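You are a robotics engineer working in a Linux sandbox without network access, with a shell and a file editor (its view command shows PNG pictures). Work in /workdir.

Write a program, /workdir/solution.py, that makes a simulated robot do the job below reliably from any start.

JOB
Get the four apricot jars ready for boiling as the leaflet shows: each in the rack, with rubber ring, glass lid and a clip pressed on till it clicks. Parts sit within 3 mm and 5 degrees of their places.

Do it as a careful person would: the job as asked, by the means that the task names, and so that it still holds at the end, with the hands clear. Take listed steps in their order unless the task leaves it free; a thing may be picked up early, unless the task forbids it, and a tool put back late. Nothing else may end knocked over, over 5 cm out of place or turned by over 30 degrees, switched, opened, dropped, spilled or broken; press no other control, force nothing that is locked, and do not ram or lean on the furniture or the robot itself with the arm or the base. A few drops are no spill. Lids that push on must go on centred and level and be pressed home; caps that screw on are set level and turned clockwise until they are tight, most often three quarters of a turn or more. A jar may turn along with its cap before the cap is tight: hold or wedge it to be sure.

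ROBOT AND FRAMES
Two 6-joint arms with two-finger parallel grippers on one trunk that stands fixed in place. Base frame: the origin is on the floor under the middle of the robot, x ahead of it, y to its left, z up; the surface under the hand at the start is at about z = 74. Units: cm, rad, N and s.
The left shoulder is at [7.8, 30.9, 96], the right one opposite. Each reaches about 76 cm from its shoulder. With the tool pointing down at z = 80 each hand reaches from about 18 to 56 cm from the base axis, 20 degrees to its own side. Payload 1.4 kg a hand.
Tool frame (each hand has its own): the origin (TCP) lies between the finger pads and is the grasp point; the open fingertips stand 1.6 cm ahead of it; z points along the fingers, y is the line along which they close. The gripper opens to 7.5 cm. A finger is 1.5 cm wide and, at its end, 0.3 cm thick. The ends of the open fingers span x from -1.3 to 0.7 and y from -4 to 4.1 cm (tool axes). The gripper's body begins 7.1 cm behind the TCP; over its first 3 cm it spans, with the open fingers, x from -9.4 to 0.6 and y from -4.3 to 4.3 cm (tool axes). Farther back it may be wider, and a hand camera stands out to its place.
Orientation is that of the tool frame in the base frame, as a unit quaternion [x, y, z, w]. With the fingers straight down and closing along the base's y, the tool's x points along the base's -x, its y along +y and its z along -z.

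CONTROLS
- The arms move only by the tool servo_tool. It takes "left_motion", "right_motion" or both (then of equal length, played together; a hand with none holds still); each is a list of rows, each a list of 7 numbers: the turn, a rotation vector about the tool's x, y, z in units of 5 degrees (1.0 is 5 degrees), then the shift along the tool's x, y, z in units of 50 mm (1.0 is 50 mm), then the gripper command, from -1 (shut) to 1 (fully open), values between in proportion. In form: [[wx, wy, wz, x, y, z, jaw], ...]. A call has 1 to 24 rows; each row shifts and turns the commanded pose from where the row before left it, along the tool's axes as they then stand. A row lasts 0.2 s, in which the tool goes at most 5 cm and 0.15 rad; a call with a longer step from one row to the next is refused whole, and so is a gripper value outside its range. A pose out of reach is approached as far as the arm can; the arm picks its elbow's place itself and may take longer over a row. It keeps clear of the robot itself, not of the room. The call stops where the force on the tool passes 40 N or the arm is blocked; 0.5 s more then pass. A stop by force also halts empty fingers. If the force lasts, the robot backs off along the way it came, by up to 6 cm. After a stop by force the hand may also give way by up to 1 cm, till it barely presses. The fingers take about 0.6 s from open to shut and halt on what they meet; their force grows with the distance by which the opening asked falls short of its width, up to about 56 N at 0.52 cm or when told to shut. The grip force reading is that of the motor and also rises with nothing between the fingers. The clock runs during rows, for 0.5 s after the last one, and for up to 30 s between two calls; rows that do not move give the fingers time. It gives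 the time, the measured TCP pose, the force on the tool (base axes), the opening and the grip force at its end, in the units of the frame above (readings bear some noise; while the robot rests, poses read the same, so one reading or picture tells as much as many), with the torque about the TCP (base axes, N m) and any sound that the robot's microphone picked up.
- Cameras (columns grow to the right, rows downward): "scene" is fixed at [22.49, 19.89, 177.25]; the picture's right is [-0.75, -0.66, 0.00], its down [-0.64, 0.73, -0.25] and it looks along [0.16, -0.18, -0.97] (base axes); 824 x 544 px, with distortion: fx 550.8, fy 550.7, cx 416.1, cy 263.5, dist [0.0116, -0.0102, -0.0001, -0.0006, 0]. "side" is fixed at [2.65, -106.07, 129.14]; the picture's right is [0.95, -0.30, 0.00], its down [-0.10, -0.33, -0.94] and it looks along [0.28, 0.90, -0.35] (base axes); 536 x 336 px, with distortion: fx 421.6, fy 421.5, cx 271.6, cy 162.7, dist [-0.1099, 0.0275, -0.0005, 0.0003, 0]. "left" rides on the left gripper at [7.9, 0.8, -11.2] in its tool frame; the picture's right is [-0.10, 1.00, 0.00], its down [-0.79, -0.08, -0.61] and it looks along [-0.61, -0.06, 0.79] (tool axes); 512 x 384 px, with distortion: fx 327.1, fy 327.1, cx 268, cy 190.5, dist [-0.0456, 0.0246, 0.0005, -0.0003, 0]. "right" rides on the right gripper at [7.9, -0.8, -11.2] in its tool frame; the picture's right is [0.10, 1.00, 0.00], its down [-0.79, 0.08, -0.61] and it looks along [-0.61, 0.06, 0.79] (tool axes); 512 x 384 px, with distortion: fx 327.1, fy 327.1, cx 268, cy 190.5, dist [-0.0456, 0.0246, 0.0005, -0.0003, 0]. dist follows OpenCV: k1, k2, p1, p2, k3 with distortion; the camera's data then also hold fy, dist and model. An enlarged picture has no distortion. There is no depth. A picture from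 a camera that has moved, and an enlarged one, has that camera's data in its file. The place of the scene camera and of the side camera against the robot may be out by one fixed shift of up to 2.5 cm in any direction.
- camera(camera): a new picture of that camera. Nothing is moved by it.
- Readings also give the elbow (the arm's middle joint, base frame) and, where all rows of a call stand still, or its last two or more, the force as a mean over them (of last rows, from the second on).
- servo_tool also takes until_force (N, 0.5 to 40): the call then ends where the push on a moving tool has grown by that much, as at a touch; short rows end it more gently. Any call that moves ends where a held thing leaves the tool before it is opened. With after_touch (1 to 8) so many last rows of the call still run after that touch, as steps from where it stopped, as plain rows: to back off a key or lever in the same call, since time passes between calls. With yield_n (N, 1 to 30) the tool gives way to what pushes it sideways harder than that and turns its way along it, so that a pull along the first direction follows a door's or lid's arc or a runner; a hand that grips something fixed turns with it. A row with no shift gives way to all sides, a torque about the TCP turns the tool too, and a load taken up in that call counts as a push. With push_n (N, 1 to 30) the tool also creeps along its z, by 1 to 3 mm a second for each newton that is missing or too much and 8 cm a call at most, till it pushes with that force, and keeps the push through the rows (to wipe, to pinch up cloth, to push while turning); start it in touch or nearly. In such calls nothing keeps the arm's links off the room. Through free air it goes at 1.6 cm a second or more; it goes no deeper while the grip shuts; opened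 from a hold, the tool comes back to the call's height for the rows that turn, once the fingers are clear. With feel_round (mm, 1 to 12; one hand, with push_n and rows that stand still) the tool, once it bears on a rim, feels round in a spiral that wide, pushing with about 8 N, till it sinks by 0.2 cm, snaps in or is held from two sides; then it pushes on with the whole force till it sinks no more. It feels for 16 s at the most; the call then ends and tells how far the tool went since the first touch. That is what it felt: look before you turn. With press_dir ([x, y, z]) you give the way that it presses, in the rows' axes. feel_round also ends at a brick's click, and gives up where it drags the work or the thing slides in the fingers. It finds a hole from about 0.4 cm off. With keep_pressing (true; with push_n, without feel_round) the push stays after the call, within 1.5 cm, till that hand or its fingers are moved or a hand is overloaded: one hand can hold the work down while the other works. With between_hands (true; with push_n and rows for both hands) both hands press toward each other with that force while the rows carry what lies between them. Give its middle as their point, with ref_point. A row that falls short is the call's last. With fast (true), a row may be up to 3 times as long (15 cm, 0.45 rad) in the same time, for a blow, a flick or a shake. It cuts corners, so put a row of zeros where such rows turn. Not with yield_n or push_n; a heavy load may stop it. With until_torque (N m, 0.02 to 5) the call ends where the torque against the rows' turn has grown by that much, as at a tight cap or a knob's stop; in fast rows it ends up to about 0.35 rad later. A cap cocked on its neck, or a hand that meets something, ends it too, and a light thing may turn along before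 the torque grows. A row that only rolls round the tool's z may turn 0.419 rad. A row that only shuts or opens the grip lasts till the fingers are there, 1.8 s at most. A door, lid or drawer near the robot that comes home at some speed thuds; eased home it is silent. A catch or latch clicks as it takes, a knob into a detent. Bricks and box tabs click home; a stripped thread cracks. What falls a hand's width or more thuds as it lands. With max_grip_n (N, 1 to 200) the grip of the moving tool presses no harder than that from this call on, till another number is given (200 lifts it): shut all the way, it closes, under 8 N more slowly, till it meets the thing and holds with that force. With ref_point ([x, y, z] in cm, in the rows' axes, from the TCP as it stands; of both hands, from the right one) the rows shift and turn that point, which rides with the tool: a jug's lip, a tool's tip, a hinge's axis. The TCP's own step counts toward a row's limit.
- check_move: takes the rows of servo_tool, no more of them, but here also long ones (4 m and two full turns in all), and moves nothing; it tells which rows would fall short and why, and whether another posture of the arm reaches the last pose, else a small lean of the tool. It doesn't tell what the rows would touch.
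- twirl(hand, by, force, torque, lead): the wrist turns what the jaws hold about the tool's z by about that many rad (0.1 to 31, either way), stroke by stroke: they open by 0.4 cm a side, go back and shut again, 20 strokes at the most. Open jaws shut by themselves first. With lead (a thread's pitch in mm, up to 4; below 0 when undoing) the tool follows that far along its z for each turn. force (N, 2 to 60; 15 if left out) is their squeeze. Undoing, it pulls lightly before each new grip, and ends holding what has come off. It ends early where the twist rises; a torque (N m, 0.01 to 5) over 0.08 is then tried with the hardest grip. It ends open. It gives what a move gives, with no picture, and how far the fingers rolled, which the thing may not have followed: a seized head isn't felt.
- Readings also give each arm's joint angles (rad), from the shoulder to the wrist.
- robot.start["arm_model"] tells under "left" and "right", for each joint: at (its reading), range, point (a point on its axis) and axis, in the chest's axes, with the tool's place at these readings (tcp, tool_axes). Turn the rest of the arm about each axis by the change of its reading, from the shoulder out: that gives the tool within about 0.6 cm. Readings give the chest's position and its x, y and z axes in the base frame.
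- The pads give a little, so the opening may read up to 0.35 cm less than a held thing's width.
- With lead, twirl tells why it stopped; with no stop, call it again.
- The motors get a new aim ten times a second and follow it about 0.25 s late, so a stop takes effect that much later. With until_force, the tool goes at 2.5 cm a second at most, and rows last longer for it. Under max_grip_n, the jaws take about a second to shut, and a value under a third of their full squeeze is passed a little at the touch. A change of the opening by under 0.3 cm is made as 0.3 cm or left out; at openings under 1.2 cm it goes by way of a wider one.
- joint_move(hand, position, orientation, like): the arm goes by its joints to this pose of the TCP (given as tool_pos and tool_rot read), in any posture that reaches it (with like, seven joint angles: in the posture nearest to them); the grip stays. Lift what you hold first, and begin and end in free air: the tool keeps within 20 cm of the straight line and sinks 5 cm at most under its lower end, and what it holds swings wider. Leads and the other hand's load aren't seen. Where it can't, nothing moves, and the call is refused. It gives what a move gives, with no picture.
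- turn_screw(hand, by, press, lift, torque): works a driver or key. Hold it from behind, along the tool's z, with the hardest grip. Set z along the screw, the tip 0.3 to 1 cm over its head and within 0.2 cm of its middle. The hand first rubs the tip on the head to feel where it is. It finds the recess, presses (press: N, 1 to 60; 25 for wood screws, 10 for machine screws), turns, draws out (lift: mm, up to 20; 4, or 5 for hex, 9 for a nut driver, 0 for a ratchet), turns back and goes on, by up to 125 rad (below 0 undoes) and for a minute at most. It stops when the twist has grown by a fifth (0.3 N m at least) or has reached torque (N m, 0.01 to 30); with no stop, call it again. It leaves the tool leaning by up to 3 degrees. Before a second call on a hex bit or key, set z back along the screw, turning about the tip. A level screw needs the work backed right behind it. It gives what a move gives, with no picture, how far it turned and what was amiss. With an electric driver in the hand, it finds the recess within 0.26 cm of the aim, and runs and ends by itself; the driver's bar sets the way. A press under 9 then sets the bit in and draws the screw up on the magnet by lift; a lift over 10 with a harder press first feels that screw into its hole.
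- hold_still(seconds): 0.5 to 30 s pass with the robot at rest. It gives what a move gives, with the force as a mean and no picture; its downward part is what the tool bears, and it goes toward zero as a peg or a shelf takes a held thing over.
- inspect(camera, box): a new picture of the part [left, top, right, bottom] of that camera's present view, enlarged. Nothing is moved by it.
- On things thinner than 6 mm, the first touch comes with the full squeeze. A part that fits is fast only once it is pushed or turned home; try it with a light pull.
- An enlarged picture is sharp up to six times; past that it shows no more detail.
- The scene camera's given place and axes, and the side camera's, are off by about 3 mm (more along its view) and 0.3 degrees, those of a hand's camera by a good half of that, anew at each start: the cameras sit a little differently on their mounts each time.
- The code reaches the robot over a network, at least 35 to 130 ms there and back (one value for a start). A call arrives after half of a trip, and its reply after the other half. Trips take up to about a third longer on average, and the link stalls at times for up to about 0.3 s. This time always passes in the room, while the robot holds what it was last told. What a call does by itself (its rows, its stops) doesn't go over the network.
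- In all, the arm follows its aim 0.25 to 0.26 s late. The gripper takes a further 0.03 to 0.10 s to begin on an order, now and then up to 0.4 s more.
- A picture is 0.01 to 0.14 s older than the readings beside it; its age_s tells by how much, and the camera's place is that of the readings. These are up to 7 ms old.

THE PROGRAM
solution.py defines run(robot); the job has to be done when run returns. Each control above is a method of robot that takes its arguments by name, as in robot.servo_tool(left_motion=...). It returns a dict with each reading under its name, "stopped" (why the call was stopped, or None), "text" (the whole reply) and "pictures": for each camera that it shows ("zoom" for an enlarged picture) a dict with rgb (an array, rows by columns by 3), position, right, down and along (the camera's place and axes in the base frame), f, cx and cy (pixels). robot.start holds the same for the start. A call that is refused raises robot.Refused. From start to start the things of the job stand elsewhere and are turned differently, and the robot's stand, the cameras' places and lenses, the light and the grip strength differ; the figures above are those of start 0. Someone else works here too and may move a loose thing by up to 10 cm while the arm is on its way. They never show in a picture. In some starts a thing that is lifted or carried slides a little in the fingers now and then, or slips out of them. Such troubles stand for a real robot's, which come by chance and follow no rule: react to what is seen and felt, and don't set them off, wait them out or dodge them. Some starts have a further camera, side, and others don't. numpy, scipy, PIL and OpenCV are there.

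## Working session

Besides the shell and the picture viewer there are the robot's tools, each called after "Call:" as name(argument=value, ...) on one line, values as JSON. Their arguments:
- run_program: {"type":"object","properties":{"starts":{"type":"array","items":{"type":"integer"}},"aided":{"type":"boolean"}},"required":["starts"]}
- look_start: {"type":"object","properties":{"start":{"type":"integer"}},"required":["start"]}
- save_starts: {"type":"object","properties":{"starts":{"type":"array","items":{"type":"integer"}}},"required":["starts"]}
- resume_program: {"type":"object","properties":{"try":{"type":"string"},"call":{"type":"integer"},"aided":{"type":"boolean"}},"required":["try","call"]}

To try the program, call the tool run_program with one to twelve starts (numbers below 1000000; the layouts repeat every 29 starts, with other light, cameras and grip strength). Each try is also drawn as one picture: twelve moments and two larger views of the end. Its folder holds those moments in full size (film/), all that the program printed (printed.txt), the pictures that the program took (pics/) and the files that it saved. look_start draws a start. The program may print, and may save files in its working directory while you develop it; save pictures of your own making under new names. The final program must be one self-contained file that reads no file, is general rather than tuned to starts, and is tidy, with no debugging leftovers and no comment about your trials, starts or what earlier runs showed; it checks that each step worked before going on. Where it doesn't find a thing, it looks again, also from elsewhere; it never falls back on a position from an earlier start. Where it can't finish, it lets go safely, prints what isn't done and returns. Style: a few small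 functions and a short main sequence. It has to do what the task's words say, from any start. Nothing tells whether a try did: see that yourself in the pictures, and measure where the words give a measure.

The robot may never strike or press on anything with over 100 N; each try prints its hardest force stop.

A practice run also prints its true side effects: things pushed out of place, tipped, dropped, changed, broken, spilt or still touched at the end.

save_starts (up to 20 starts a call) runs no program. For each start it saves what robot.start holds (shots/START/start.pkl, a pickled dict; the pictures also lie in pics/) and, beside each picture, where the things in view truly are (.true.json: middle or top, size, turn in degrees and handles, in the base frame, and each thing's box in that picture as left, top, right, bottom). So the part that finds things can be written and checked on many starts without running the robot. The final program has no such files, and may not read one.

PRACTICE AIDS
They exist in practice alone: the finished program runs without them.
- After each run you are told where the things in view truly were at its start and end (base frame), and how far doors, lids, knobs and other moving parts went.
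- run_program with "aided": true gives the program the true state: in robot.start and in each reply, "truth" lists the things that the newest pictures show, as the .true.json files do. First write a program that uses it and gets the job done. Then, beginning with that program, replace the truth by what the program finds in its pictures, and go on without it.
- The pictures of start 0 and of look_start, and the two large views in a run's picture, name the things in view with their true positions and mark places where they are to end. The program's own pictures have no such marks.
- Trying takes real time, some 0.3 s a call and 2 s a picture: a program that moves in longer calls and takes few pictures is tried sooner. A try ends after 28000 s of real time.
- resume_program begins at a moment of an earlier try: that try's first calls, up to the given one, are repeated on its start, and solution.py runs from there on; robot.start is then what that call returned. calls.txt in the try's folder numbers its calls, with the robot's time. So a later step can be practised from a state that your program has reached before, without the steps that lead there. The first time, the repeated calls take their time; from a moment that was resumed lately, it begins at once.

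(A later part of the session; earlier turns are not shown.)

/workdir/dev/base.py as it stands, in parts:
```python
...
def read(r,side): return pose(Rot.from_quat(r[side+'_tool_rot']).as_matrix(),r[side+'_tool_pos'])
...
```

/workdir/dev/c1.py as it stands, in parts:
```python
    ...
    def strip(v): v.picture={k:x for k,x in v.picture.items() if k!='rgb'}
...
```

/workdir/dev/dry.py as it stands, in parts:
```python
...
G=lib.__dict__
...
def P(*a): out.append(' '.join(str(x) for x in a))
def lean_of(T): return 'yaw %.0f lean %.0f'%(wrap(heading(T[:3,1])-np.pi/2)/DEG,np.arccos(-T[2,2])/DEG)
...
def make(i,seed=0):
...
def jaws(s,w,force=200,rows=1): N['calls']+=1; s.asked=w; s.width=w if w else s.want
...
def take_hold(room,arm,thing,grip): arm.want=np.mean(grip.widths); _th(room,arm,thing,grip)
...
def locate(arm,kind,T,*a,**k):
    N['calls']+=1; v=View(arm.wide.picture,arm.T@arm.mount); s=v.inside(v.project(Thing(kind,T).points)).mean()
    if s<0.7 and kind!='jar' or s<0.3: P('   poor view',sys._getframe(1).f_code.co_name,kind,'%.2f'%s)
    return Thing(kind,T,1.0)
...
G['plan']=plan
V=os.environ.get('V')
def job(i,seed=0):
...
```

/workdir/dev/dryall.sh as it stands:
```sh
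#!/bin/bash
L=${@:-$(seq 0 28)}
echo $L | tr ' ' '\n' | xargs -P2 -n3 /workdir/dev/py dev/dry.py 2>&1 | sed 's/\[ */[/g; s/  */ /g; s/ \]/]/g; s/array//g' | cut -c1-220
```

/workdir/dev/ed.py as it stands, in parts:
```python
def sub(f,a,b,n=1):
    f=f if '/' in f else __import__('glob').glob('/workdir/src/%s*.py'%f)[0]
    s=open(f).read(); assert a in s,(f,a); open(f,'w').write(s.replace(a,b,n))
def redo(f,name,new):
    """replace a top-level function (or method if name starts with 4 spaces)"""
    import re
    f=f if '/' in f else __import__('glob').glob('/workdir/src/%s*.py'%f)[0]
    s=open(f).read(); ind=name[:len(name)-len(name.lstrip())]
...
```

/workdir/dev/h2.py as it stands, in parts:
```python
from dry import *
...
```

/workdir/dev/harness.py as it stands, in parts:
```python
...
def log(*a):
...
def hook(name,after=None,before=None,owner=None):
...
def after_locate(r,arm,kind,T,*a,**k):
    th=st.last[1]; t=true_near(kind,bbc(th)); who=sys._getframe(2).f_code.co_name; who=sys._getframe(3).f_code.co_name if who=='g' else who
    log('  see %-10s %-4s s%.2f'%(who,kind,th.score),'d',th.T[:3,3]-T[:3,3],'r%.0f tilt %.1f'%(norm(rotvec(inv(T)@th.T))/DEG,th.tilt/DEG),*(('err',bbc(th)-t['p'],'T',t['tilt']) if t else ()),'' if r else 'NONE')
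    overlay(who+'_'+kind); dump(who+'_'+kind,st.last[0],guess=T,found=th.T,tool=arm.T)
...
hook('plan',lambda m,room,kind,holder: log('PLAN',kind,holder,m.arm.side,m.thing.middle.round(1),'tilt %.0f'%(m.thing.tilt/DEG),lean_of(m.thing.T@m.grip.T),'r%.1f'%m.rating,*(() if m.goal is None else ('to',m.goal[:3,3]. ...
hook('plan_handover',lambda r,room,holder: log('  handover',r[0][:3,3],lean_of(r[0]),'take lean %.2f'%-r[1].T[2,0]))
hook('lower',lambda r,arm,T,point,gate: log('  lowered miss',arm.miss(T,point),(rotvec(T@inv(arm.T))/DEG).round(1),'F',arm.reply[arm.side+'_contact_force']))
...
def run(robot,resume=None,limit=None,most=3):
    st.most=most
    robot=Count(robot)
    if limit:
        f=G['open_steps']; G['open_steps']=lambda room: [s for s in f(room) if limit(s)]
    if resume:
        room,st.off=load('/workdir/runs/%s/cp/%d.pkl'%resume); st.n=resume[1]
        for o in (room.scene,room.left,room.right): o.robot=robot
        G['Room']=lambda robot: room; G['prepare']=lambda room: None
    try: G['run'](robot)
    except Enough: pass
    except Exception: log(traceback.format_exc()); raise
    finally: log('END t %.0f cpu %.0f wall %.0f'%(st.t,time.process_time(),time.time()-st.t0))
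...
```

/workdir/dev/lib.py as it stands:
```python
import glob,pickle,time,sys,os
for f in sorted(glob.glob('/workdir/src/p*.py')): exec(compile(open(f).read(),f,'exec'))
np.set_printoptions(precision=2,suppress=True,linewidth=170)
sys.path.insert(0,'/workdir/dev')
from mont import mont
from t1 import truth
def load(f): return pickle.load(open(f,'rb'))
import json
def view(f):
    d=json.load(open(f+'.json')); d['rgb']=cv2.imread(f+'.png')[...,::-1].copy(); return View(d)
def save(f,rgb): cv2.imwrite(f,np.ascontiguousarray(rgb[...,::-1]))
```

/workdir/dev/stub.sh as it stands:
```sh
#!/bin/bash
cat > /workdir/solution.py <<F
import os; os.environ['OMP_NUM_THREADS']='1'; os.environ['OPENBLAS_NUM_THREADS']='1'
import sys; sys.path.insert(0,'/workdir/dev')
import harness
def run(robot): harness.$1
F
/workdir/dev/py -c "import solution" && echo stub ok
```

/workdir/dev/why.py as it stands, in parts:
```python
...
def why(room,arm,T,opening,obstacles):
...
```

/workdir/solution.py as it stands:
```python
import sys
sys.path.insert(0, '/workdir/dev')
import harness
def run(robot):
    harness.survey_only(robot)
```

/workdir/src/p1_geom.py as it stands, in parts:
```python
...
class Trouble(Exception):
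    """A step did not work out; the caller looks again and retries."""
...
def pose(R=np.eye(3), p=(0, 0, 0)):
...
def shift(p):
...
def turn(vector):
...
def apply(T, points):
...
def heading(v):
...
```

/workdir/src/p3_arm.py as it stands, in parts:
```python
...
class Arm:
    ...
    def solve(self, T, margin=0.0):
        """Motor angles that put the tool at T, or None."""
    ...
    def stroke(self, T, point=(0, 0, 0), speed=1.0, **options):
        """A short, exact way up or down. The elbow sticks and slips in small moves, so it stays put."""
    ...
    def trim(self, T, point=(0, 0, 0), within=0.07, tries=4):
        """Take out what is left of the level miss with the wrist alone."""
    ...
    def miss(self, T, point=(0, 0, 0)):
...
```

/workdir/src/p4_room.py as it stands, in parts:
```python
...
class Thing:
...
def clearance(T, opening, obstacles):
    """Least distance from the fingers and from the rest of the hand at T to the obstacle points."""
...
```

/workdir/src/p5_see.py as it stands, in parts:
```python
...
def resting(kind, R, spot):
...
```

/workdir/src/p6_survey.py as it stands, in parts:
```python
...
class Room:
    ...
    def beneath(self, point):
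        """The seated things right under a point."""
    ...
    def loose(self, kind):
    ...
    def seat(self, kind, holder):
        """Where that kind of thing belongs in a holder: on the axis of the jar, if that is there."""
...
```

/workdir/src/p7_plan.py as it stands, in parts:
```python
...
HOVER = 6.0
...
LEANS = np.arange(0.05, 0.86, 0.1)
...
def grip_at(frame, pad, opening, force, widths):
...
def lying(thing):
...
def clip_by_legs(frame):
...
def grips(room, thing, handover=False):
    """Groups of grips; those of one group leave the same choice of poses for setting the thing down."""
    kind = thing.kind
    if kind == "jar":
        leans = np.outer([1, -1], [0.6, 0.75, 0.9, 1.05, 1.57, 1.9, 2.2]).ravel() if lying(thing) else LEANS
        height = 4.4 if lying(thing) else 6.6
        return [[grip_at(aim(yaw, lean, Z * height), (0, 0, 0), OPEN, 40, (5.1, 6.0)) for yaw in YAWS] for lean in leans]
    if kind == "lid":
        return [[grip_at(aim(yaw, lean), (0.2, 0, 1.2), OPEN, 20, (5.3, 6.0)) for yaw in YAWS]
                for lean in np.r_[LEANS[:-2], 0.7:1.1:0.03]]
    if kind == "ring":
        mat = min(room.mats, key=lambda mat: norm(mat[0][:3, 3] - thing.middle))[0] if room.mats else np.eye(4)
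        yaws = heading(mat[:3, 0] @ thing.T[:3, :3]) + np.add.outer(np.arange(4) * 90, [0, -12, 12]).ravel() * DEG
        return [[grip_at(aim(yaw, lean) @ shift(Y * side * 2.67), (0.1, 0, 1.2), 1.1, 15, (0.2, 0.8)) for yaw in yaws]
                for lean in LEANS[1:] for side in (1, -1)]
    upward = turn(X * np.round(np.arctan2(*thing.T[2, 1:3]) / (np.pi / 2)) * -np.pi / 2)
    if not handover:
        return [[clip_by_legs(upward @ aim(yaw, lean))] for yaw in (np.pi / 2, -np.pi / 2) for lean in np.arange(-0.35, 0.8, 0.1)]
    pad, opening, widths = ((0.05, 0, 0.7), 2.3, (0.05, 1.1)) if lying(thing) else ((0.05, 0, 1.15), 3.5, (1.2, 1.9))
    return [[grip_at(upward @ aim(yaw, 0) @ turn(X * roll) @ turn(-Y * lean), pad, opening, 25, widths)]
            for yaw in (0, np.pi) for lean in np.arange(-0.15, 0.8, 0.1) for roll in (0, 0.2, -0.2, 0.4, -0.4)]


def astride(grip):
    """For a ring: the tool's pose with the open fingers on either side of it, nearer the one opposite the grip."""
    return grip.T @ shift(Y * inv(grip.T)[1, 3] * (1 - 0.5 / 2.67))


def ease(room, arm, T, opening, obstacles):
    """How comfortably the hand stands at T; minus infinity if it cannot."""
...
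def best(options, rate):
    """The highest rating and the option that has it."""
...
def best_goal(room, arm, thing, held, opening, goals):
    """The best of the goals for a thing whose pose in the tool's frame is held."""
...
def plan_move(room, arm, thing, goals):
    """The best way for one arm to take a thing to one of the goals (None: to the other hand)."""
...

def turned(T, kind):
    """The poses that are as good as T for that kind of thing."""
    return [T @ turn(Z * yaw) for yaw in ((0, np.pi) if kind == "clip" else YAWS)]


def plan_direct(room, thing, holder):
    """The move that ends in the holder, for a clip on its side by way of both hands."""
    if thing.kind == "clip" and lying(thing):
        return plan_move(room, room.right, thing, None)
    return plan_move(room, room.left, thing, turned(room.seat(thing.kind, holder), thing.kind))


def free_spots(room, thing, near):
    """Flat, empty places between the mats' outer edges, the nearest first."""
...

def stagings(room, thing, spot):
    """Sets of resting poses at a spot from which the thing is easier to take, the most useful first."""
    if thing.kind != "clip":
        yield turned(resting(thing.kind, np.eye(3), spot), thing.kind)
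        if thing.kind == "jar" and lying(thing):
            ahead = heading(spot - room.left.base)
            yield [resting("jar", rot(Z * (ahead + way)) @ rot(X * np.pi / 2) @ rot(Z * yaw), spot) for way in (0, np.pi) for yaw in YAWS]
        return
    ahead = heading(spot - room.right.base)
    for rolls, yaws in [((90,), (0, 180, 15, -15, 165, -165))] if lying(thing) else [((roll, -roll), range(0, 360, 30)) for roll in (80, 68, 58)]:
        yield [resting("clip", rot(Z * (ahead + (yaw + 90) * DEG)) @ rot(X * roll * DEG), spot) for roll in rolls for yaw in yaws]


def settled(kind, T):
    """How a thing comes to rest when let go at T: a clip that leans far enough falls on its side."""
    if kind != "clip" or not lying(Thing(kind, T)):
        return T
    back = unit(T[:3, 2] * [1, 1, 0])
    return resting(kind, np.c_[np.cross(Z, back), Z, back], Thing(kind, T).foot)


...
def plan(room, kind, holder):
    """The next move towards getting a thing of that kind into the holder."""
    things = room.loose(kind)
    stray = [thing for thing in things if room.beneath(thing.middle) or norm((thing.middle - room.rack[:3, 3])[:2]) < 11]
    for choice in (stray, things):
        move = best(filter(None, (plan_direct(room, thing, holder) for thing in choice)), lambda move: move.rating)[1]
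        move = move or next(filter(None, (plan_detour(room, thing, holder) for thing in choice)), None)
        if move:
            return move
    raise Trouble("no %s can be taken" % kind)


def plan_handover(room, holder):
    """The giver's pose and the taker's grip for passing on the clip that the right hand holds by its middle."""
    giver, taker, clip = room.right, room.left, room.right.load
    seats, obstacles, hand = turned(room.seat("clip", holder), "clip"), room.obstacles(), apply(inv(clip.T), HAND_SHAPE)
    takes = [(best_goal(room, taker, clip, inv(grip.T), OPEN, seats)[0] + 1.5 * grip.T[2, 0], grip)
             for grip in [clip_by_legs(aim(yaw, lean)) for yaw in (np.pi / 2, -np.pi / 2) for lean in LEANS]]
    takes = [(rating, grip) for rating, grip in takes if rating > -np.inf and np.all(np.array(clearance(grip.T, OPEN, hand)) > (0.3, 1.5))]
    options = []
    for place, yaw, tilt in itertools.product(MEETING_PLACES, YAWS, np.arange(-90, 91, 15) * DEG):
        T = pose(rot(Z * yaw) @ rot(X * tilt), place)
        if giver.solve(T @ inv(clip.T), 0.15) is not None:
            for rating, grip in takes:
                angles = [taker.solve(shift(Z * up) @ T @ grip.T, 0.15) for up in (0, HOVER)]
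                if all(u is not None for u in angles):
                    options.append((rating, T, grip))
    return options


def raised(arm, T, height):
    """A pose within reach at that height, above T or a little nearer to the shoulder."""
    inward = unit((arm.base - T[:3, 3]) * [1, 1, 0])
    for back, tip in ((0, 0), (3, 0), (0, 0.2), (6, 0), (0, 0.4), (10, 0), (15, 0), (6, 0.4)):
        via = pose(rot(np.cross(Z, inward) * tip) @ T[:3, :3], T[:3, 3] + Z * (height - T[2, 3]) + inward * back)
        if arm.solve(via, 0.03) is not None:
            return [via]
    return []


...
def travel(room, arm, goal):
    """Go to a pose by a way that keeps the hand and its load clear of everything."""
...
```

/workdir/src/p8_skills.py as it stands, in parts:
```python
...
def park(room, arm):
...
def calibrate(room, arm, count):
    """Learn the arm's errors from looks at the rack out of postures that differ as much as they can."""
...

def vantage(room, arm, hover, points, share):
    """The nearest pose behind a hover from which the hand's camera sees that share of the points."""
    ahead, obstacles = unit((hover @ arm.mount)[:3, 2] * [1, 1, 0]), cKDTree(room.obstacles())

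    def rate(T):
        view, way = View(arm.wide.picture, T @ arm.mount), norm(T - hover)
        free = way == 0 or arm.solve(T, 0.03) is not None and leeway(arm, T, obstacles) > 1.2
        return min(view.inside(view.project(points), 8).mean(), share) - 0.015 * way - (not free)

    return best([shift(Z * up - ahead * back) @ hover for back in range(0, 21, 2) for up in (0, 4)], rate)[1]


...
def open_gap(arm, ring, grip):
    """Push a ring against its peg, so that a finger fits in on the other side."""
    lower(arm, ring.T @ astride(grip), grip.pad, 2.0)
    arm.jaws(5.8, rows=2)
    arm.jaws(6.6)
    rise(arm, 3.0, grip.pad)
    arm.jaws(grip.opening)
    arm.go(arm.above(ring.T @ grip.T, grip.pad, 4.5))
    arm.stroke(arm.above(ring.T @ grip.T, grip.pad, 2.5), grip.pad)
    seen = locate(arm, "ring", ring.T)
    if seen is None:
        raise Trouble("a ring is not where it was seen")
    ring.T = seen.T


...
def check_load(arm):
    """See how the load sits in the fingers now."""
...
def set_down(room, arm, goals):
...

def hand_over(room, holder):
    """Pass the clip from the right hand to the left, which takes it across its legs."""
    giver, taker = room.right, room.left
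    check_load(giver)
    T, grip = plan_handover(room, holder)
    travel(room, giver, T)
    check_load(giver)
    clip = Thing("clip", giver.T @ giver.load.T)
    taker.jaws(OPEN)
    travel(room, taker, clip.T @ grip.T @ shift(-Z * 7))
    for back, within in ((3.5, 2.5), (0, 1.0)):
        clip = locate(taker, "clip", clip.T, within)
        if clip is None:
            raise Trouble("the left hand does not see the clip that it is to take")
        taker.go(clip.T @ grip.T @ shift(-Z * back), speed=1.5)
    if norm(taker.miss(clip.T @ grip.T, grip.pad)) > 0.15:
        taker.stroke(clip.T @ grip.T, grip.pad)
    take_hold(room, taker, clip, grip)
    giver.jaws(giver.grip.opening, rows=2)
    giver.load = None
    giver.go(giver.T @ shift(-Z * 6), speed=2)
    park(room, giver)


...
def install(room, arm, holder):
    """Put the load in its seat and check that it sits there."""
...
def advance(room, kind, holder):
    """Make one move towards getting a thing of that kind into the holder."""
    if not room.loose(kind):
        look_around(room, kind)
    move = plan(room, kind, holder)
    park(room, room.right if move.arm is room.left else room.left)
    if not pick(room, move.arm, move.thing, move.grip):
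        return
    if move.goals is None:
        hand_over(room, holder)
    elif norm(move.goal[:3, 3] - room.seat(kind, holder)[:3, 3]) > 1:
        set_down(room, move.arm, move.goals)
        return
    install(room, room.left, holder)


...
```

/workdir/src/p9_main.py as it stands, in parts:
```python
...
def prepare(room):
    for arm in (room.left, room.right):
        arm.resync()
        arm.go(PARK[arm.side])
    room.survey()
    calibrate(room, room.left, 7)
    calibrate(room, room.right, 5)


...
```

```bash
cd /workdir; dev/py - <<'E'
from ed import *
sub('p7','clearance(grip.T, OPEN, hand))','clearance(shift(Z*100) @ grip.T, OPEN, hand + Z*100))')
E
cat >> dev/h2.py <<'E'
        print('     clear',[[np.round(clearance(shift(Z*100)@clip_by_legs(aim(y,l)).T,OPEN,apply(g,HAND_SHAPE)+Z*100),1).tolist() for l in (0.05,0.35,0.75)] for y in (np.pi/2,-np.pi/2)])
E
dev/py dev/h2.py | sed 's/np.float64//g'
```

```text
lying 0 -0.1 36 {(0.05): (9, 27), (0.15): (9, 21), (0.65): (7, 37), (0.75): (7, 43), (0.85): (4, 49)} 0.3s
     clear [[[-0.2, 2.4], [-0.1, 4.9], [0.4, 6.1]], [[0.8, 4.4], [-0.0, 1.2], [-0.7, -1.0]]]
lying 0 0.2 22 {(0.05): (4, 27), (0.15): (4, 21), (0.25): (6, 31), (0.35): (2, 50), (0.45): (2, 56), (0.55): (1, 62), (0.65): (1, 67), (0.75): (1, 73), (0.85): (1, 49)} 0.5s
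     clear [[[-0.0, 2.4], [0.9, 4.9], [1.3, 6.0]], [[1.4, 4.4], [1.2, 1.2], [-0.0, -1.1]]]
lying 0 0.5 6 {(0.35): (1, 35), (0.45): (1, 41), (0.55): (1, 47), (0.65): (1, 52), (0.75): (1, 58), (0.85): (1, 64)} 0.5s
     clear [[[-0.3, 2.4], [1.1, 4.6], [1.9, 6.0]], [[2.0, 4.4], [1.6, 1.0], [0.6, -1.0]]]
lying 0 0.75 0 {} 0.5s
     clear [[[-0.3, 2.4], [0.3, 4.3], [1.2, 6.0]], [[1.6, 4.4], [0.6, 0.9], [-0.2, -0.9]]]
lying 3 -0.1 206 {(0.05): (17, 27), (0.15): (14, 21), (0.65): (63, 37), (0.75): (63, 43), (0.85): (49, 49)} 0.3s
     clear [[[-0.2, 2.4], [-0.1, 4.9], [0.4, 6.1]], [[0.8, 4.4], [-0.0, 1.2], [-0.7, -1.0]]]
lying 3 0.2 859 {(0.05): (17, 27), (0.15): (14, 21), (0.25): (173, 29), (0.35): (138, 35), (0.45): (131, 26), (0.55): (117, 32), (0.65): (99, 37), (0.75): (94, 43), (0.85): (76, 49)} 0.6s
     clear [[[-0.0, 2.4], [0.9, 4.9], [1.3, 6.0]], [[1.4, 4.4], [1.2, 1.2], [-0.0, -1.1]]]
lying 3 0.5 1087 {(0.05): (17, 27), (0.15): (15, 21), (0.25): (225, 29), (0.35): (182, 20), (0.45): (167, 26), (0.55): (148, 32), (0.65): (124, 37), (0.75): (115, 43), (0.85): (94, 49)} 0.7s
     clear [[[-0.3, 2.4], [1.1, 4.6], [1.9, 6.0]], [[2.0, 4.4], [1.6, 1.0], [0.6, -1.0]]]
lying 3 0.75 970 {(0.05): (18, 27), (0.15): (16, 21), (0.25): (20, 31), (0.35): (202, 20), (0.45): (187, 26), (0.55): (166, 32), (0.65): (136, 37), (0.75): (125, 43), (0.85): (100, 49)} 0.6s
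     clear [[[-0.3, 2.4], [0.3, 4.3], [1.2, 6.0]], [[1.6, 4.4], [0.6, 0.9], [-0.2, -0.9]]]
upside 0 -0.1 0 {} 0.2s
     clear [[[0.3, 5.8], [0.2, 5.8], [0.2, 6.0]], [[0.3, 5.8], [0.2, 5.8], [0.2, 6.0]]]
upside 0 0.2 15 {(0.05): (5, 93), (0.45): (2, 64), (0.55): (2, 58), (0.65): (2, 53), (0.75): (2, 47), (0.85): (2, 41)} 0.2s
     clear [[[1.3, 5.8], [1.2, 5.8], [1.0, 6.0]], [[1.3, 5.8], [1.2, 5.8], [1.0, 6.0]]]
upside 0 0.5 6 {(0.05): (6, 93)} 0.2s
     clear [[[1.8, 5.7], [1.8, 5.7], [1.7, 5.9]], [[1.8, 5.7], [1.8, 5.7], [1.7, 5.9]]]
upside 0 0.75 7 {(0.05): (7, 93)} 0.2s
     clear [[[0.9, 5.7], [0.8, 5.7], [0.6, 5.9]], [[0.9, 5.7], [0.8, 5.7], [0.6, 5.9]]]
upside 3 -0.1 0 {} 0.2s
     clear [[[0.3, 5.8], [0.2, 5.8], [0.2, 6.0]], [[0.3, 5.8], [0.2, 5.8], [0.2, 6.0]]]
upside 3 0.2 15 {(0.05): (5, 93), (0.45): (2, 64), (0.55): (2, 58), (0.65): (2, 53), (0.75): (2, 47), (0.85): (2, 41)} 0.2s
     clear [[[1.3, 5.8], [1.2, 5.8], [1.0, 6.0]], [[1.3, 5.8], [1.2, 5.8], [1.0, 6.0]]]
upside 3 0.5 6 {(0.05): (6, 93)} 0.2s
     clear [[[1.8, 5.7], [1.8, 5.7], [1.7, 5.9]], [[1.8, 5.7], [1.8, 5.7], [1.7, 5.9]]]
upside 3 0.75 7 {(0.05): (7, 93)} 0.2s
     clear [[[0.9, 5.7], [0.8, 5.7], [0.6, 5.9]], [[0.9, 5.7], [0.8, 5.7], [0.6, 5.9]]]
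```

```bash
cd /workdir; cat > dev/h2.py <<'E'
from dry import *
r=make(7); giver,taker=r.right,r.left
for name,R,yaw in (('lying',rot(X*np.pi/2),0),('lying',rot(X*np.pi/2),np.pi),('upside',rot(X*np.pi),0)):
    for lean in (0.15,0.6):
        g=pose(R.T)@aim(yaw,0)@turn(-Y*lean)@shift(-Z*0.7); hand=apply(g,HAND_SHAPE)
        takes=[clip_by_legs(aim(y,l)) for y in (np.pi/2,-np.pi/2) for l in (0.35,0.65)]
        takes=[t for t in takes if np.all(np.array(clearance(shift(Z*100)@t.T,OPEN,hand+Z*100))>(0.0,1.0))]
        C=collections.Counter(); best_={}
        for place,yw,tilt in itertools.product(itertools.product((28,34,40,46,52),(-18,-10,-2,6,14),(88,94,100,106)),YAWS,np.arange(-90,91,15)*DEG):
            T=pose(rot(Z*yw)@rot(X*tilt),place)
            if giver.solve(T@g,0.15) is not None:
                for t in takes:
                    if all(taker.solve(shift(Z*up)@T@t.T,0.15) is not None for up in (0,5)): C[place]+=1; best_[place]=(round(yw/DEG),round(tilt/DEG),lean_of(T@g),lean_of(T@t.T))
        print(name,round(yaw),lean,len(takes),sum(C.values()),C.most_common(8)); print('    ',best_[C.most_common(1)[0][0]])
E
dev/py dev/h2.py | sed 's/np.float64//g'
```

```text
lying 0 0.15 3 276 [((28, 14, 88), 27), ((28, 6, 88), 24), ((34, 14, 88), 20), ((34, 6, 88), 19), ((28, 6, 94), 14), ((34, -2, 88), 14), ((40, 6, 88), 14), ((40, 14, 88), 14)]
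     (180, 15, 'yaw -180 lean 75', 'yaw -90 lean 52')
lying 0 0.6 2 21 [((28, 6, 88), 4), ((28, 6, 94), 3), ((28, 14, 88), 3), ((28, 14, 94), 2), ((34, 6, 88), 2), ((34, 14, 94), 2), ((40, 14, 88), 2), ((28, 6, 100), 1)]
     (150, 45, 'yaw 150 lean 54', 'yaw -120 lean 65')
lying 3 0.15 3 1945 [((34, 6, 88), 44), ((34, 14, 88), 42), ((34, -2, 88), 41), ((28, -2, 94), 39), ((34, -10, 88), 39), ((28, -10, 88), 38), ((28, -2, 88), 38), ((40, 6, 88), 38)]
     (300, 90, 'yaw 120 lean 9', 'yaw -150 lean 70')
lying 3 0.6 2 3109 [((28, -2, 106), 52), ((28, 6, 100), 49), ((28, -10, 106), 48), ((34, -2, 100), 48), ((34, -2, 106), 47), ((28, -2, 100), 46), ((34, -10, 100), 46), ((28, -10, 100), 44)]
     (255, 75, 'yaw 75 lean 37', 'yaw -15 lean 95')
upside 0 0.15 4 56 [((28, 6, 100), 4), ((28, 14, 100), 4), ((34, 6, 100), 4), ((34, 14, 100), 4), ((40, 14, 94), 4), ((40, 14, 100), 4), ((46, 14, 88), 4), ((46, 14, 94), 4)]
     (345, -90, 'yaw 165 lean 90', 'yaw 75 lean 53')
upside 0 0.6 4 33 [((28, 6, 100), 4), ((28, 6, 106), 2), ((28, 14, 100), 2), ((34, 6, 100), 2), ((34, 14, 100), 2), ((40, 14, 94), 2), ((40, 14, 100), 2), ((46, 14, 94), 2)]
     (345, -90, 'yaw 165 lean 90', 'yaw 75 lean 53')
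```

```bash
cd /workdir; cat > /tmp/e.py <<'E'
from ed import *
import re
f='/workdir/src/p7_plan.py'; s=open(f).read()
a=s.index('    upward = turn(X * np.round'); b=s.index('\n\ndef astride')
s=s[:a]+'''    upward = turn(-X * np.round(np.arctan2(*thing.T[2, 1:3]) / (np.pi / 2)) * np.pi / 2)
    pinches = [grip_at(upward @ aim(yaw, 0, Z * 0.3) @ turn(X * roll) @ turn(-Y * lean), (0.05, 0, 1.0), 2.3, 25, (0.05, 1.1))
               for yaw in (0, np.pi) for lean in LEANS[:-1] for roll in (0, 0.2, -0.2, 0.4, -0.4) if lying(thing)]
    if handover:
        return [[grip for grip in pinches if grip.T[2, 1] > 0]]
    spans = [clip_by_legs(upward @ aim(yaw, lean)) for yaw in (np.pi / 2, -np.pi / 2) for lean in np.arange(-0.45, 0.86, 0.1)]
    return [[grip] for grip in pinches + spans]
'''+s[b:]
open(f,'w').write(s)
redo('p7','plan_handover','''
def plan_handover(room, holder):
    """The giver's pose and the taker's grip for passing on the clip that the right hand holds by its strip."""
    giver, taker, clip = room.right, room.left, room.right.load
    seats, obstacles = turned(room.seat("clip", holder), "clip"), room.obstacles()

    def room_between(T, grip, up=0):
        return min(clearance(shift(Z * up) @ T @ clip.T @ grip.T, OPEN, apply(T, HAND_SHAPE)))

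    def rate_grip(grip):
        at_seat = best_goal(room, taker, clip, inv(grip.T), OPEN, seats)[0]
        return at_seat + 1.5 * grip.T[2, 0] + 3 * min(room_between(shift(Z * 100), grip), 1)

    def rate_pose(T):
        if giver.solve(T, 0.1) is None:
            return -np.inf
        eases = [ease(room, taker, shift(Z * up) @ T @ clip.T @ grip.T, OPEN, obstacles) for up in (0, HOVER)]
        return min(ease(room, giver, T, 1, obstacles), *eases) + min(room_between(T, grip, 3), 2) - 1.5 * (T @ clip.T @ grip.T)[2, 2]

    rating, grip = best([clip_by_legs(aim(np.pi / 2, lean)) for lean in LEANS], rate_grip)
    poses = [pose(rot(Z * yaw) @ rot(X * tilt * DEG), place) @ inv(clip.T)
             for place in MEETING_PLACES for yaw in YAWS for tilt in range(0, 61, 15)]
    comfort, T = best(poses, rate_pose)
    if rating + comfort == -np.inf:
        raise Trouble("the clip cannot be handed over")
    return T, grip
''')
redo('p8','hand_over','''
def hand_over(room, holder):
    """Pass the clip from the right hand to the left, which takes it across its legs."""
    giver, taker = room.right, room.left
    check_load(giver)
    T, grip = plan_handover(room, holder)
    travel(room, giver, T)
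    check_load(giver)
    clip = Thing("clip", giver.T @ giver.load.T)
    taker.jaws(OPEN)
    for height, within in ((HOVER, 2.5), (3.5, 1.0)):
        travel(room, taker, taker.above(clip.T @ grip.T, grip.pad, height)) if height == HOVER else sink(taker, clip.T @ grip.T, grip.pad, height)
        clip = locate(taker, "clip", clip.T, within)
        if clip is None:
            raise Trouble("the left hand does not see the clip that it is to take")
    lower(taker, clip.T @ grip.T, grip.pad, 2.5)
    take_hold(room, taker, clip, grip)
    giver.jaws(4.0, rows=2)
    giver.load = None
    giver.go(giver.T @ shift(-Z * 7), speed=2)
    park(room, giver)
''')
redo('p8','lower','''
def sink(arm, T, point, height):
    """From a hover, bring a point of the hand to that height straight above where T has it."""
    if norm(arm.miss(T, point)[:2]) > 0.6:
        arm.go(arm.above(T, point, max(height + 1.5, -arm.miss(T, point)[2])))
    above = arm.above(T, point, height)
    stopped = arm.stroke(above, point)
    arm.trim(above, point)
    return stopped


def lower(arm, T, point, gate):
    """Straight down from a hover till the point of the hand is where T has it, lined up at the gate's height."""
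    stopped = sink(arm, T, point, gate) or arm.stroke(T, point, speed=0.7)
    if not stopped and arm.miss(T, point)[2] < -0.15:
        stopped = arm.stroke(T, point)
    if stopped or arm.miss(T, point)[2] < -0.6:
        raise Trouble("the %s hand met something on its way down" % arm.side)
    arm.trim(T, point)
''')
sub('p7','''        yield turned(resting(thing.kind, np.eye(3), spot), thing.kind)
''','''        yield turned(resting(thing.kind, np.eye(3), spot), thing.kind)
        if thing.kind == "lid":
            yield [resting("lid", rot(Z * yaw) @ thing.T[:3, :3], spot) for yaw in YAWS]
''')
sub('p7','''    if kind != "clip" or not lying(Thing(kind, T)):
        return T
''','''    if kind == "lid":
        return resting(kind, np.eye(3), Thing(kind, T).foot)
    if kind != "clip" or not lying(Thing(kind, T)):
        return T
''')
sub('/workdir/dev/dry.py','''V=os.environ''','''_ph=G['plan_handover']
def plan_handover(room,h):
    T,g=_ph(room,h)
    if V: P('    HO',T[:3,3].round(0),lean_of(T),'take',lean_of(T@room.right.load.T@g.T),'%.2f'%np.arccos(-g.T[2,2]))
    return T,g
G['plan_handover']=plan_handover
V=os.environ''')
E
dev/py /tmp/e.py; V=1 dev/dryall.sh 7 | grep -A30 "^clip" | head -20; dev/dryall.sh | grep -v "poor view true_seat" | grep -B1 "^ " | grep -v "^--$"
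```

```text
clip 3 right [40. -28. 75.] t90 yaw -8 lean 14 r4.8 
 HO [33. -2. 93.] yaw 0 lean 75 take yaw -90 lean 35 0.35 
clip 1 right [48. -9. 76.] t90 yaw -2 lean 14 r4.8 
 HO [33. -2. 93.] yaw 0 lean 75 take yaw -90 lean 35 0.35 
clip 2 right [54. -26. 75.] t90 yaw -60 lean 14 r4.6 
 HO [33. -2. 93.] yaw 0 lean 75 take yaw -90 lean 35 0.35 
clip 0 right [36. -20. 75.] t90 yaw -70 lean 14 r4.5 
 HO [33. -2. 93.] yaw 0 lean 75 take yaw -90 lean 35 0.35
-- 3 {'moves': 18, 'calls': 408, 'rows': 1974} 11s 
 ! lid 0 no lid can be taken plan/plan [([75., -22., 75.])]
-- 10 {'moves': 18, 'calls': 388, 'rows': 1750} 10s 
 ! clip 3 the clip cannot be handed over hand_over/plan_handover/plan_handover 
-- 15 {'moves': 19, 'calls': 398, 'rows': 1873} 11s 
 ! clip 2 the clip cannot be handed over hand_over/plan_handover/plan_handover 
-- 13 {'moves': 17, 'calls': 370, 'rows': 1691} 12s 
 ! clip 3 no clip can be taken plan/plan [([28., -27., 75.])]
-- 19 {'moves': 16, 'calls': 355, 'rows': 1520} 10s 
 ! clip 0 no clip can be taken plan/plan [([47., -14., 75.])]
-- 23 {'moves': 16, 'calls': 346, 'rows': 1521} 13s 
 ! clip 0 no clip can be taken plan/plan [([19., -7., 75.])]
```

```bash
cd /workdir; dev/py dev/why.py 3_lid 13_clip 19_clip 23_clip; cat > /tmp/t.py <<'E'
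from why import *
for i,h in ((10,3),(15,2)):
    r=load('/workdir/tmp/fail%d_clip.pkl'%i); seat=r.seat('clip',h); print(i,seat[:3,3],norm((seat[:3,3]-r.left.base)[:2]),heading(seat[:3,3]-r.left.base)/DEG,heading(seat[:3,1])/DEG,'right r',norm((seat[:3,3]-r.right.base)[:2]),heading(seat[:3,3]-r.right.base)/DEG)
    obs=r.obstacles(*r.beneath(seat[:3,3]))
    for arm in (r.left,r.right): print([[why(r,arm,s@clip_by_legs(aim(np.pi/2,l)).T,OPEN,obs) for l in np.arange(0.25,1.4,0.1)] for s in turned(seat,'clip')])
r=load('/workdir/tmp/fail3_lid.pkl'); th=r.loose('lid')[0]; print(th.T[:3,3])
for l in np.arange(0.74,0.92,0.02):
    T=aim(heading(th.middle-r.right.base),l,th.T[:3,3])@shift([-0.2,0,-1.2]); print('%.2f'%l,why(r,r.right,T,OPEN,r.obstacles(th)),np.round(clearance(T,OPEN,r.obstacles(th)),2),r.right.solve(T,-9))
E
dev/py /tmp/t.py
```

```text
3_lid [ 75.4 -22.1  74.7] t0 left {'far': 504}
3_lid [ 75.4 -22.1  74.7] t0 right {'far': 476, 'j2': 3, 'body': 25}
   spots [[38.0, 0.0, 74.0], [38.0, -6.0, 74.0], [38.0, 6.0, 74.0], [41.0, 11.0, 74.0], [38.0, 16.0, 74.0]]
13_clip [ 28.1 -26.7  75.1] t180 left {'far': 28}
13_clip [ 28.1 -26.7  75.1] t180 right {'j5': 14, 'ok': 6, 'body': 4, 'j2': 4}
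   spots [[38.0, -22.0, 75.0], [35.0, -26.0, 75.0], [35.0, -18.0, 75.0], [41.0, -26.0, 75.0], [41.0, -18.0, 75.0]]
19_clip [ 47.3 -13.7  75.1] t174 left {'far': 27, 'j2': 1}
19_clip [ 47.3 -13.7  75.1] t174 right {'far': 9, 'ok': 10, 'j5': 9}
   spots [[40.0, -6.0, 75.0], [46.0, -6.0, 75.0], [52.0, -6.0, 75.0], [42.0, -1.0, 75.0], [48.0, -1.0, 75.0]]
23_clip [19.  -7.4 74.9] t99 left {'fingers': 55, 'j5': 53}
23_clip [19.  -7.4 74.9] t99 right {'j5': 46, 'fingers': 58, 'j2': 4}
   spots [[38.0, -8.0, 75.0], [32.0, -8.0, 75.0], [44.0, -8.0, 75.0], [26.0, -10.0, 75.0], [35.0, -4.0, 75.0]]
10 [62.84 -0.84 84.  ] 64.6593301399844 -28.476077668810817 3.999999999999996 right r 63.88540074416123 27.168823696476625
[['far', 'far', 'far', 'far', 'far', 'far', 'body', 'body', 'body', 'body', 'body', 'body'], ['far', 'far', 'far', 'far', 'far', 'far', 'far', 'far', 'far', 'far', 'far', 'far']]
[['far', 'far', 'far', 'far', 'far', 'ok', 'body', 'body', 'body', 'body', 'body', 'body'], ['far', 'far', 'far', 'far', 'far', 'far', 'far', 'far', 'far', 'far', 'far', 'far']]
15 [56.89  0.59 84.  ] 58.76133527011663 -30.023994518022782 91.0 right r 59.368824727255536 31.02344220620386
[['far', 'far', 'far', 'far', 'far', 'far', 'far', 'far', 'far', 'far', 'far', 'far'], ['far', 'far', 'far', 'far', 'far', 'j2', 'body', 'body', 'body', 'body', 'body', 'body']]
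[['far', 'far', 'far', 'far', 'far', 'far', 'ok', 'ok', 'ok', 'ok', 'ok', 'ok'], ['far', 'far', 'far', 'far', 'far', 'far', 'far', 'far', 'far', 'far', 'far', 'far']]
[ 75.4 -22.1  74.6]
0.74 far [8.61 0.81] None
0.76 far [8.64 0.57] None
0.78 far [8.67 0.33] None
0.80 far [8.71 0.09] None
0.82 far [ 8.74 -0.16] None
0.84 far [ 8.77 -0.42] None
0.86 far [ 8.77 -0.67] None
0.88 j2 [ 8.78 -0.93] [ 0.11  1.51  0.45  0.31 -0.   -0.  ]
0.90 body [ 8.79 -0.96] [ 0.11  1.46  0.56  0.23 -0.   -0.  ]
0.92 body [ 8.81 -0.8 ] [ 0.11  1.43  0.64  0.16 -0.   -0.  ]
```

```bash
cd /workdir; cat > /tmp/e.py <<'E'
from ed import *
sub('p7','np.r_[LEANS[:-2], 0.7:1.1:0.03]','np.r_[-0.45:0.7:0.1, 0.7:1.1:0.03]')
sub('p7','for lean in LEANS[:-1] for roll in (0, 0.2, -0.2, 0.4, -0.4) if lying(thing)]','for lean in np.r_[-0.55:0.8:0.1] for roll in (0, 0.2, -0.2, 0.4, -0.4) if lying(thing)]')
sub('p7','if grip.T[2, 1] > 0]]','if grip.T[2, 1] > 0 and grip.T[0, 2] * grip.T[0, 0] < -0.1]]')
sub('p7','np.arange(-0.45, 0.86, 0.1)','np.r_[-0.45:1.0:0.1]')
redo('p7','plan_direct','''
def plan_direct(room, thing, holder):
    """The move that ends in the holder, for a clip on its side by way of both hands."""
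    if thing.kind == "clip" and lying(thing):
        return plan_move(room, room.right, thing, None)
    seats = turned(room.seat(thing.kind, holder), thing.kind)
    return best_move(room, [plan_move(room, arm, thing, seats) for arm in (room.left, room.right)])
''')
sub('p7','''def turned(T, kind):''','''def best_move(room, moves):
    return best(filter(None, moves), lambda move: move.rating + (move.arm is room.left))[1]


def turned(T, kind):''')
sub('p7','''best(filter(None, (plan_direct(room, thing, holder) for thing in choice)), lambda move: move.rating)[1]''','''best_move(room, [plan_direct(room, thing, holder) for thing in choice])''')
redo('p7','stagings','''
def stagings(room, thing, spot):
    """Sets of resting poses at a spot from which the thing is easier to take, the most useful first."""
    kind, ahead = thing.kind, heading(spot - (room.left if thing.kind == "jar" else room.right).base)
    if kind != "clip":
        sets = [[rot(Z * yaw) for yaw in YAWS]]
        if kind == "lid":
            sets.append([rot(Z * yaw) @ thing.T[:3, :3] for yaw in YAWS])
        if kind == "jar" and lying(thing):
            sets.append([rot(Z * (ahead + way)) @ rot(X * np.pi / 2) @ rot(Z * yaw) for way in (0, np.pi) for yaw in YAWS])
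    elif lying(thing):
        sets = [[rot(Z * (ahead + yaw * DEG)) @ rot(X * roll * DEG) for yaw in (0, 25, -25, 50, -50)] for roll in (90, -90)]
        sets = [[R @ rot(Z * flip) for R in sets[0] for flip in (0, np.pi)]]
    else:
        rolls = np.array([80, 68, 58]) if thing.tilt < 1 else np.array([100, 112, 122])
        sets = [[rot(Z * yaw) @ rot(X * way * roll * DEG) for yaw in YAWS for way in (1, -1)] for roll in rolls]
    return [[resting(kind, R, spot) for R in turns] for turns in sets]
''')
sub('p7','''        sets = [[rot(Z * (ahead + yaw * DEG)) @ rot(X * roll * DEG) for yaw in (0, 25, -25, 50, -50)] for roll in (90, -90)]
        sets = [[R @ rot(Z * flip) for R in sets[0] for flip in (0, np.pi)]]
''','''        sets = [[rot(Z * (ahead + yaw * DEG)) @ rot(X * np.pi / 2) @ rot(Z * flip) for yaw in yaws for flip in (0, np.pi)]
                for yaws in ((180, 160, 200), (135, 225), (110, 250), (80, 280))]
''')
redo('p7','plan_handover','''
def plan_take(room, holder):
    """The left hand's grip for the clip in the right hand, and its goals: the seat, or else a stand for the right hand."""
    clip, hand = room.right.load, apply(shift(Z * 100) @ inv(room.right.load.T), HAND_SHAPE)
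    stands = ([resting("clip", rot(Z * yaw * DEG), spot) for yaw in (75, 90, 105, 255, 270, 285)] for spot in free_spots(room, clip, (38, -2)))
    for goals in itertools.chain([turned(room.seat("clip", holder), "clip")], itertools.islice(stands, 5)):
        rating, grip = best([clip_by_legs(aim(np.pi / 2, lean)) for lean in LEANS], lambda grip: (
            best_goal(room, room.left, clip, inv(grip.T), OPEN, goals)[0] + 1.5 * grip.T[2, 0]
            + 3 * min(*clearance(shift(Z * 100) @ grip.T, OPEN, hand), 1)))
        if rating > -np.inf:
            return grip, goals
    raise Trouble("the left hand has no place for a clip")


def plan_meeting(room, grip):
    """A pose in which the right hand holds its clip level, so that the left hand can come down on it with that grip."""
    clip, obstacles = room.right.load, room.obstacles()

    def rate(T):
        if room.right.solve(T, 0.1) is None:
            return -np.inf
        take, higher, hover = [shift(Z * up) @ T @ clip.T @ grip.T for up in (0, 3, HOVER)]
        eases = [ease(room, room.right, T, 1, obstacles)] + [ease(room, room.left, U, OPEN, obstacles) for U in (take, hover)]
        return min(eases) + min(*clearance(higher, OPEN, apply(T, HAND_SHAPE)), 2) - 1.5 * take[2, 2]

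    rating, T = best([pose(rot(Z * yaw) @ rot(X * tilt * DEG), place) @ inv(clip.T)
                      for place in MEETING_PLACES for yaw in YAWS for tilt in range(0, 61, 15)], rate)
    if rating == -np.inf:
        raise Trouble("the clip cannot be handed over")
    return T
''')
redo('p8','hand_over','''
def hand_over(room, holder):
    """Pass the clip from the right hand to the left, which takes it across its legs; returns its goals."""
    giver, taker = room.right, room.left
    check_load(giver)
    grip, goals = plan_take(room, holder)
    travel(room, giver, plan_meeting(room, grip))
    check_load(giver)
    clip = Thing("clip", giver.T @ giver.load.T)
    taker.jaws(OPEN)
    travel(room, taker, taker.above(clip.T @ grip.T, grip.pad, HOVER))
    clip = expect(taker, clip, 2.5)
    sink(taker, clip.T @ grip.T, grip.pad, 3.5)
    clip = expect(taker, clip, 1.0)
    lower(taker, clip.T @ grip.T, grip.pad, 2.5)
    take_hold(room, taker, clip, grip)
    giver.jaws(4.0, rows=2)
    giver.load = None
    giver.go(giver.T @ shift(-Z * 7), speed=2)
    park(room, giver)
    return goals
''')
sub('p8','''def vantage(''','''def expect(arm, thing, within):
    seen = locate(arm, thing.kind, thing.T, within)
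    if seen is None:
        raise Trouble("a %s is not where it was seen" % thing.kind)
    return seen


def vantage(''')
sub('p8','''    seen = locate(arm, "ring", ring.T)
    if seen is None:
        raise Trouble("a ring is not where it was seen")
    ring.T = seen.T
''','''    ring.T = expect(arm, ring, 1.5).T
''')
sub('p8','''    if move.goals is None:
        hand_over(room, holder)
    elif norm(move.goal[:3, 3] - room.seat(kind, holder)[:3, 3]) > 1:
        set_down(room, move.arm, move.goals)
        return
    install(room, room.left, holder)
''','''    arm, goals = (move.arm, move.goals) if move.goals else (room.left, hand_over(room, holder))
    if norm(goals[0][:3, 3] - room.seat(kind, holder)[:3, 3]) < 1:
        install(room, arm, holder)
    else:
        set_down(room, arm, goals)
''')
sub('p9','calibrate(room, room.right, 5)','calibrate(room, room.right, 7)')
s=open('/workdir/dev/dry.py').read(); a=s.index("_ph=G['plan_handover']"); b=s.index("V=os.environ")
s=s[:a]+'''_ph=G['plan_meeting']
def plan_meeting(room,g):
    T=_ph(room,g)
    if V: P('    HO',T[:3,3].round(0),lean_of(T),'take',lean_of(T@room.right.load.T@g.T),'%.2f'%np.arccos(-g.T[2,2]))
    return T
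G['plan_meeting']=plan_meeting
'''+s[b:]; open('/workdir/dev/dry.py','w').write(s)
sub('/workdir/dev/harness.py',"""hook('plan_handover',lambda r,room,holder: log('  handover',r[0][:3,3],lean_of(r[0]),'take lean %.2f'%-r[1].T[2,0]))""","""hook('plan_meeting',lambda r,room,grip: log('  handover',r[:3,3],lean_of(r),'take lean %.2f'%-grip.T[2,0]))""")
sub('/workdir/dev/harness.py',"who=sys._getframe(3).f_code.co_name if who=='g' else who","who=sys._getframe(3).f_code.co_name if who in ('g','expect') else who")
E
dev/py /tmp/e.py; V=1 dev/dryall.sh 10 13 | grep  "^clip\|^lid\|^ \|^--"
```

```text
-- 10 {'moves': 18, 'calls': 415, 'rows': 1858} 12s 
lid 3 left [47. -16. 76.] t0 yaw -45 lean 44 r8.3 to [63. -1. 83.] yaw -11 lean 44 
 poor view true_seat ring 0.64 
lid 1 left [39. -11. 75.] t13 yaw -46 lean 42 r9.0 to [62. 9. 83.] yaw -26 lean 32 
lid 2 right [55. -15. 76.] t0 yaw 35 lean 26 r9.5 to [53. -2. 83.] yaw 34 lean 26 
lid 0 right [69. -21. 75.] t0 yaw -9 lean 40 r8.7 to [52. 8. 83.] yaw 34 lean 40 
clip 3 right [45. -28. 76.] t90 yaw 1 lean 14 r4.9 
 HO [33. -2. 93.] yaw 0 lean 75 take yaw -90 lean 35 0.35 
clip 3 right [38. -2. 76.] t0 yaw -15 lean 43 r7.7 to [63. -1. 84.] yaw 4 lean 43 
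clip 1 right [41. -38. 75.] t90 yaw -23 lean 14 r4.8 
 HO [39. -2. 99.] yaw 76 lean 90 take yaw -90 lean 37 0.65 
clip 2 right [60. -24. 76.] t90 yaw -75 lean 18 r3.8 
 HO [38. -2. 93.] yaw -15 lean 76 take yaw -105 lean 47 0.55 
clip 0 right [48. -35. 75.] t90 yaw 72 lean 3 r8.5 to [39. -22. 76.] yaw -57 lean 3 
clip 0 right [40. -22. 76.] t90 yaw 33 lean 14 r4.8 
 HO [33. -2. 93.] yaw 0 lean 75 take yaw -90 lean 35 0.35
-- 13 {'moves': 18, 'calls': 402, 'rows': 1795} 14s 
lid 0 left [42. -16. 76.] t0 yaw -45 lean 32 r9.4 to [56. -0. 83.] yaw -29 lean 32 
lid 2 left [34. -16. 76.] t0 yaw -60 lean 20 r9.8 to [55. 10. 83.] yaw -29 lean 20 
lid 1 left [49. -16. 76.] t0 yaw -45 lean 37 r9.0 to [46. -0. 83.] yaw -44 lean 37 
lid 3 right [63. -17. 75.] t10 yaw 15 lean 28 r9.3 to [45. 10. 83.] yaw 46 lean 37 
clip 0 right [34. -36. 75.] t90 yaw -28 lean 14 r4.8 
 HO [38. -2. 93.] yaw -15 lean 75 take yaw -105 lean 47 0.55 
clip 2 right [44. -31. 75.] t109 yaw -19 lean 16 r2.9 
 HO [33. -2. 93.] yaw 0 lean 76 take yaw -90 lean 35 0.35 
clip 1 right [28. -27. 75.] t180 yaw 7 lean 26 r9.5 to [38. -22. 76.] yaw 45 lean 42 
clip 1 right [38. -22. 76.] t90 yaw -45 lean 14 r4.6 
 HO [33. -2. 93.] yaw 0 lean 75 take yaw -90 lean 35 0.35 
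clip 3 right [51. -24. 76.] t90 yaw 91 lean 3 r8.5 to [38. -22. 76.] yaw -56 lean 3 
clip 3 right [38. -22. 76.] t90 yaw 34 lean 14 r4.8 
 HO [33. -2. 93.] yaw 0 lean 75 take yaw -90 lean 35 0.35
```

```bash
cd /workdir; dev/py - <<'E'
from ed import *
sub('/workdir/dev/harness.py',"""        for o in (room.scene,room.left,room.right): o.robot=robot
""","""        for o in (room.scene,room.left,room.right): o.robot=robot
        if not hasattr(room,'pegs'):
            room.pegs=[]; room.touched=set()
            for t in room.things: t.colour=1.0
""")
E
dev/stub.sh 'run(robot,resume=("030_start7",470),most=1)'; dev/dryall.sh | grep -v "poor view true_seat" | grep -B1 "^ " | grep -v "^--$"
```

```text
stub ok
-- 3 {'moves': 17, 'calls': 393, 'rows': 1805} 12s 
 ! lid 0 no lid can be taken plan/plan [([75., -22., 75.])]
-- 1 {'moves': 17, 'calls': 357, 'rows': 1594} 15s 
 ! clip 0 the clip cannot be set down as it is held set_down/carry 
-- 23 {'moves': 17, 'calls': 353, 'rows': 1545} 20s 
 ! clip 2 the clip cannot be set down as it is held set_down/carry 
```

Call:
resume_program(try="030_start7", call=470, aided=true)

```text
start 7: the program crashed; ended at 620 s after 0 calls; force stops 0; side effects: none; picture: runs/032_start7/film.png
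truly, at the start (base frame, cm): boiling rack middle [51.4, 17.1, 76.4], turned -90.0 degrees; apricot jar middle [33.8, 38.7, 79.0], turned -90.0 degrees; rubber ring middle [33.8, 48.5, 75.9], turned -90.0 degrees; glass lid middle [33.8, -0.5, 75.4], turned -90.0 degrees; apricot jar middle [41.6, 38.7, 79.0], turned -90.0 degrees; rubber ring middle [41.6, 48.5, 75.9], turned -90.0 degrees; glass lid middle [41.6, -0.5, 75.4], turned -90.0 degrees; apricot jar middle [49.4, 38.7, 79.0], turned -90.0 degrees; rubber ring middle [49.4, 48.5, 75.9], turned -90.0 degrees; glass lid middle [49.4, -0.5, 75.4], turned -90.0 degrees; apricot jar middle [62.7, 40.1, 78.7], turned -15.0 degrees; rubber ring middle [57.2, 48.5, 75.9], turned -90.0 degrees; glass lid middle [58.3, -4.4, 75.4], turned 5.0 degrees; spring clip middle [40.2, -27.8, 74.8], turned -8.0 degrees; spring clip middle [48.5, -9.1, 75.6], turned -2.0 degrees; spring clip middle [35.6, -20.3, 74.8], turned -70.0 degrees
truly, at the end (base frame, cm): boiling rack middle [51.4, 17.1, 76.4], turned -90.0 degrees; apricot jar middle [46.3, 12.3, 79.1], turned -125.0 degrees; rubber ring middle [46.5, 22.0, 82.5], turned -107.0 degrees; glass lid middle [56.2, 22.2, 83.3], turned -80.0 degrees; apricot jar middle [56.5, 12.3, 79.1], turned -121.0 degrees; rubber ring middle [46.3, 12.2, 82.5], turned -124.0 degrees; glass lid middle [56.6, 12.3, 83.3], turned -91.0 degrees; apricot jar middle [56.3, 22.1, 79.1], turned -106.0 degrees; rubber ring middle [56.3, 22.1, 82.5], turned -106.0 degrees; glass lid middle [46.4, 22.1, 83.3], turned -137.0 degrees; apricot jar middle [46.4, 22.0, 79.1], turned -30.0 degrees; rubber ring middle [56.5, 12.3, 82.5], turned -132.0 degrees; glass lid middle [46.3, 12.3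, 83.3], turned -12.0 degrees; spring clip middle [40.2, -27.8, 74.8], turned -8.0 degrees; spring clip middle [48.4, -9.1, 75.6], turned -2.0 degrees; spring clip middle [35.6, -20.3, 74.8], turned -70.0 degrees
Traceback (most recent call last):
  File "solution.py", line 4, in run
    def run(robot): harness.run(robot,resume=("030_start7",470),most=1)
                    ~~~~~~~~~~~^^^^^^^^^^^^^^^^^^^^^^^^^^^^^^^^^^^^^^^^
  File "/workdir/dev/harness.py", line 116, in run
    try: G['run'](robot)
         ~~~~~~~~^^^^^^^
  File "/workdir/src/p9_main.py", line 32, in run
    advance(room, *open_steps(room)[0])
    ~~~~~~~^^^^^^^^^^^^^^^^^^^^^^^^^^^^
  File "/workdir/dev/harness.py", line 29, in g
    if before: before(*a,**k)
               ~~~~~~^^^^^^^^
  File "/workdir/dev/harness.py", line 96, in checkpoint
    os.makedirs('cp',exist_ok=True); pickle.dump((c,st.off),open('cp/%d.pkl'%st.n,'wb'))
                                     ~~~~~~~~~~~^^^^^^^^^^^^^^^^^^^^^^^^^^^^^^^^^^^^^^^^
_pickle.PicklingError: Can't pickle <class 'lib.Room'>: it's not the same object as lib.Room
```

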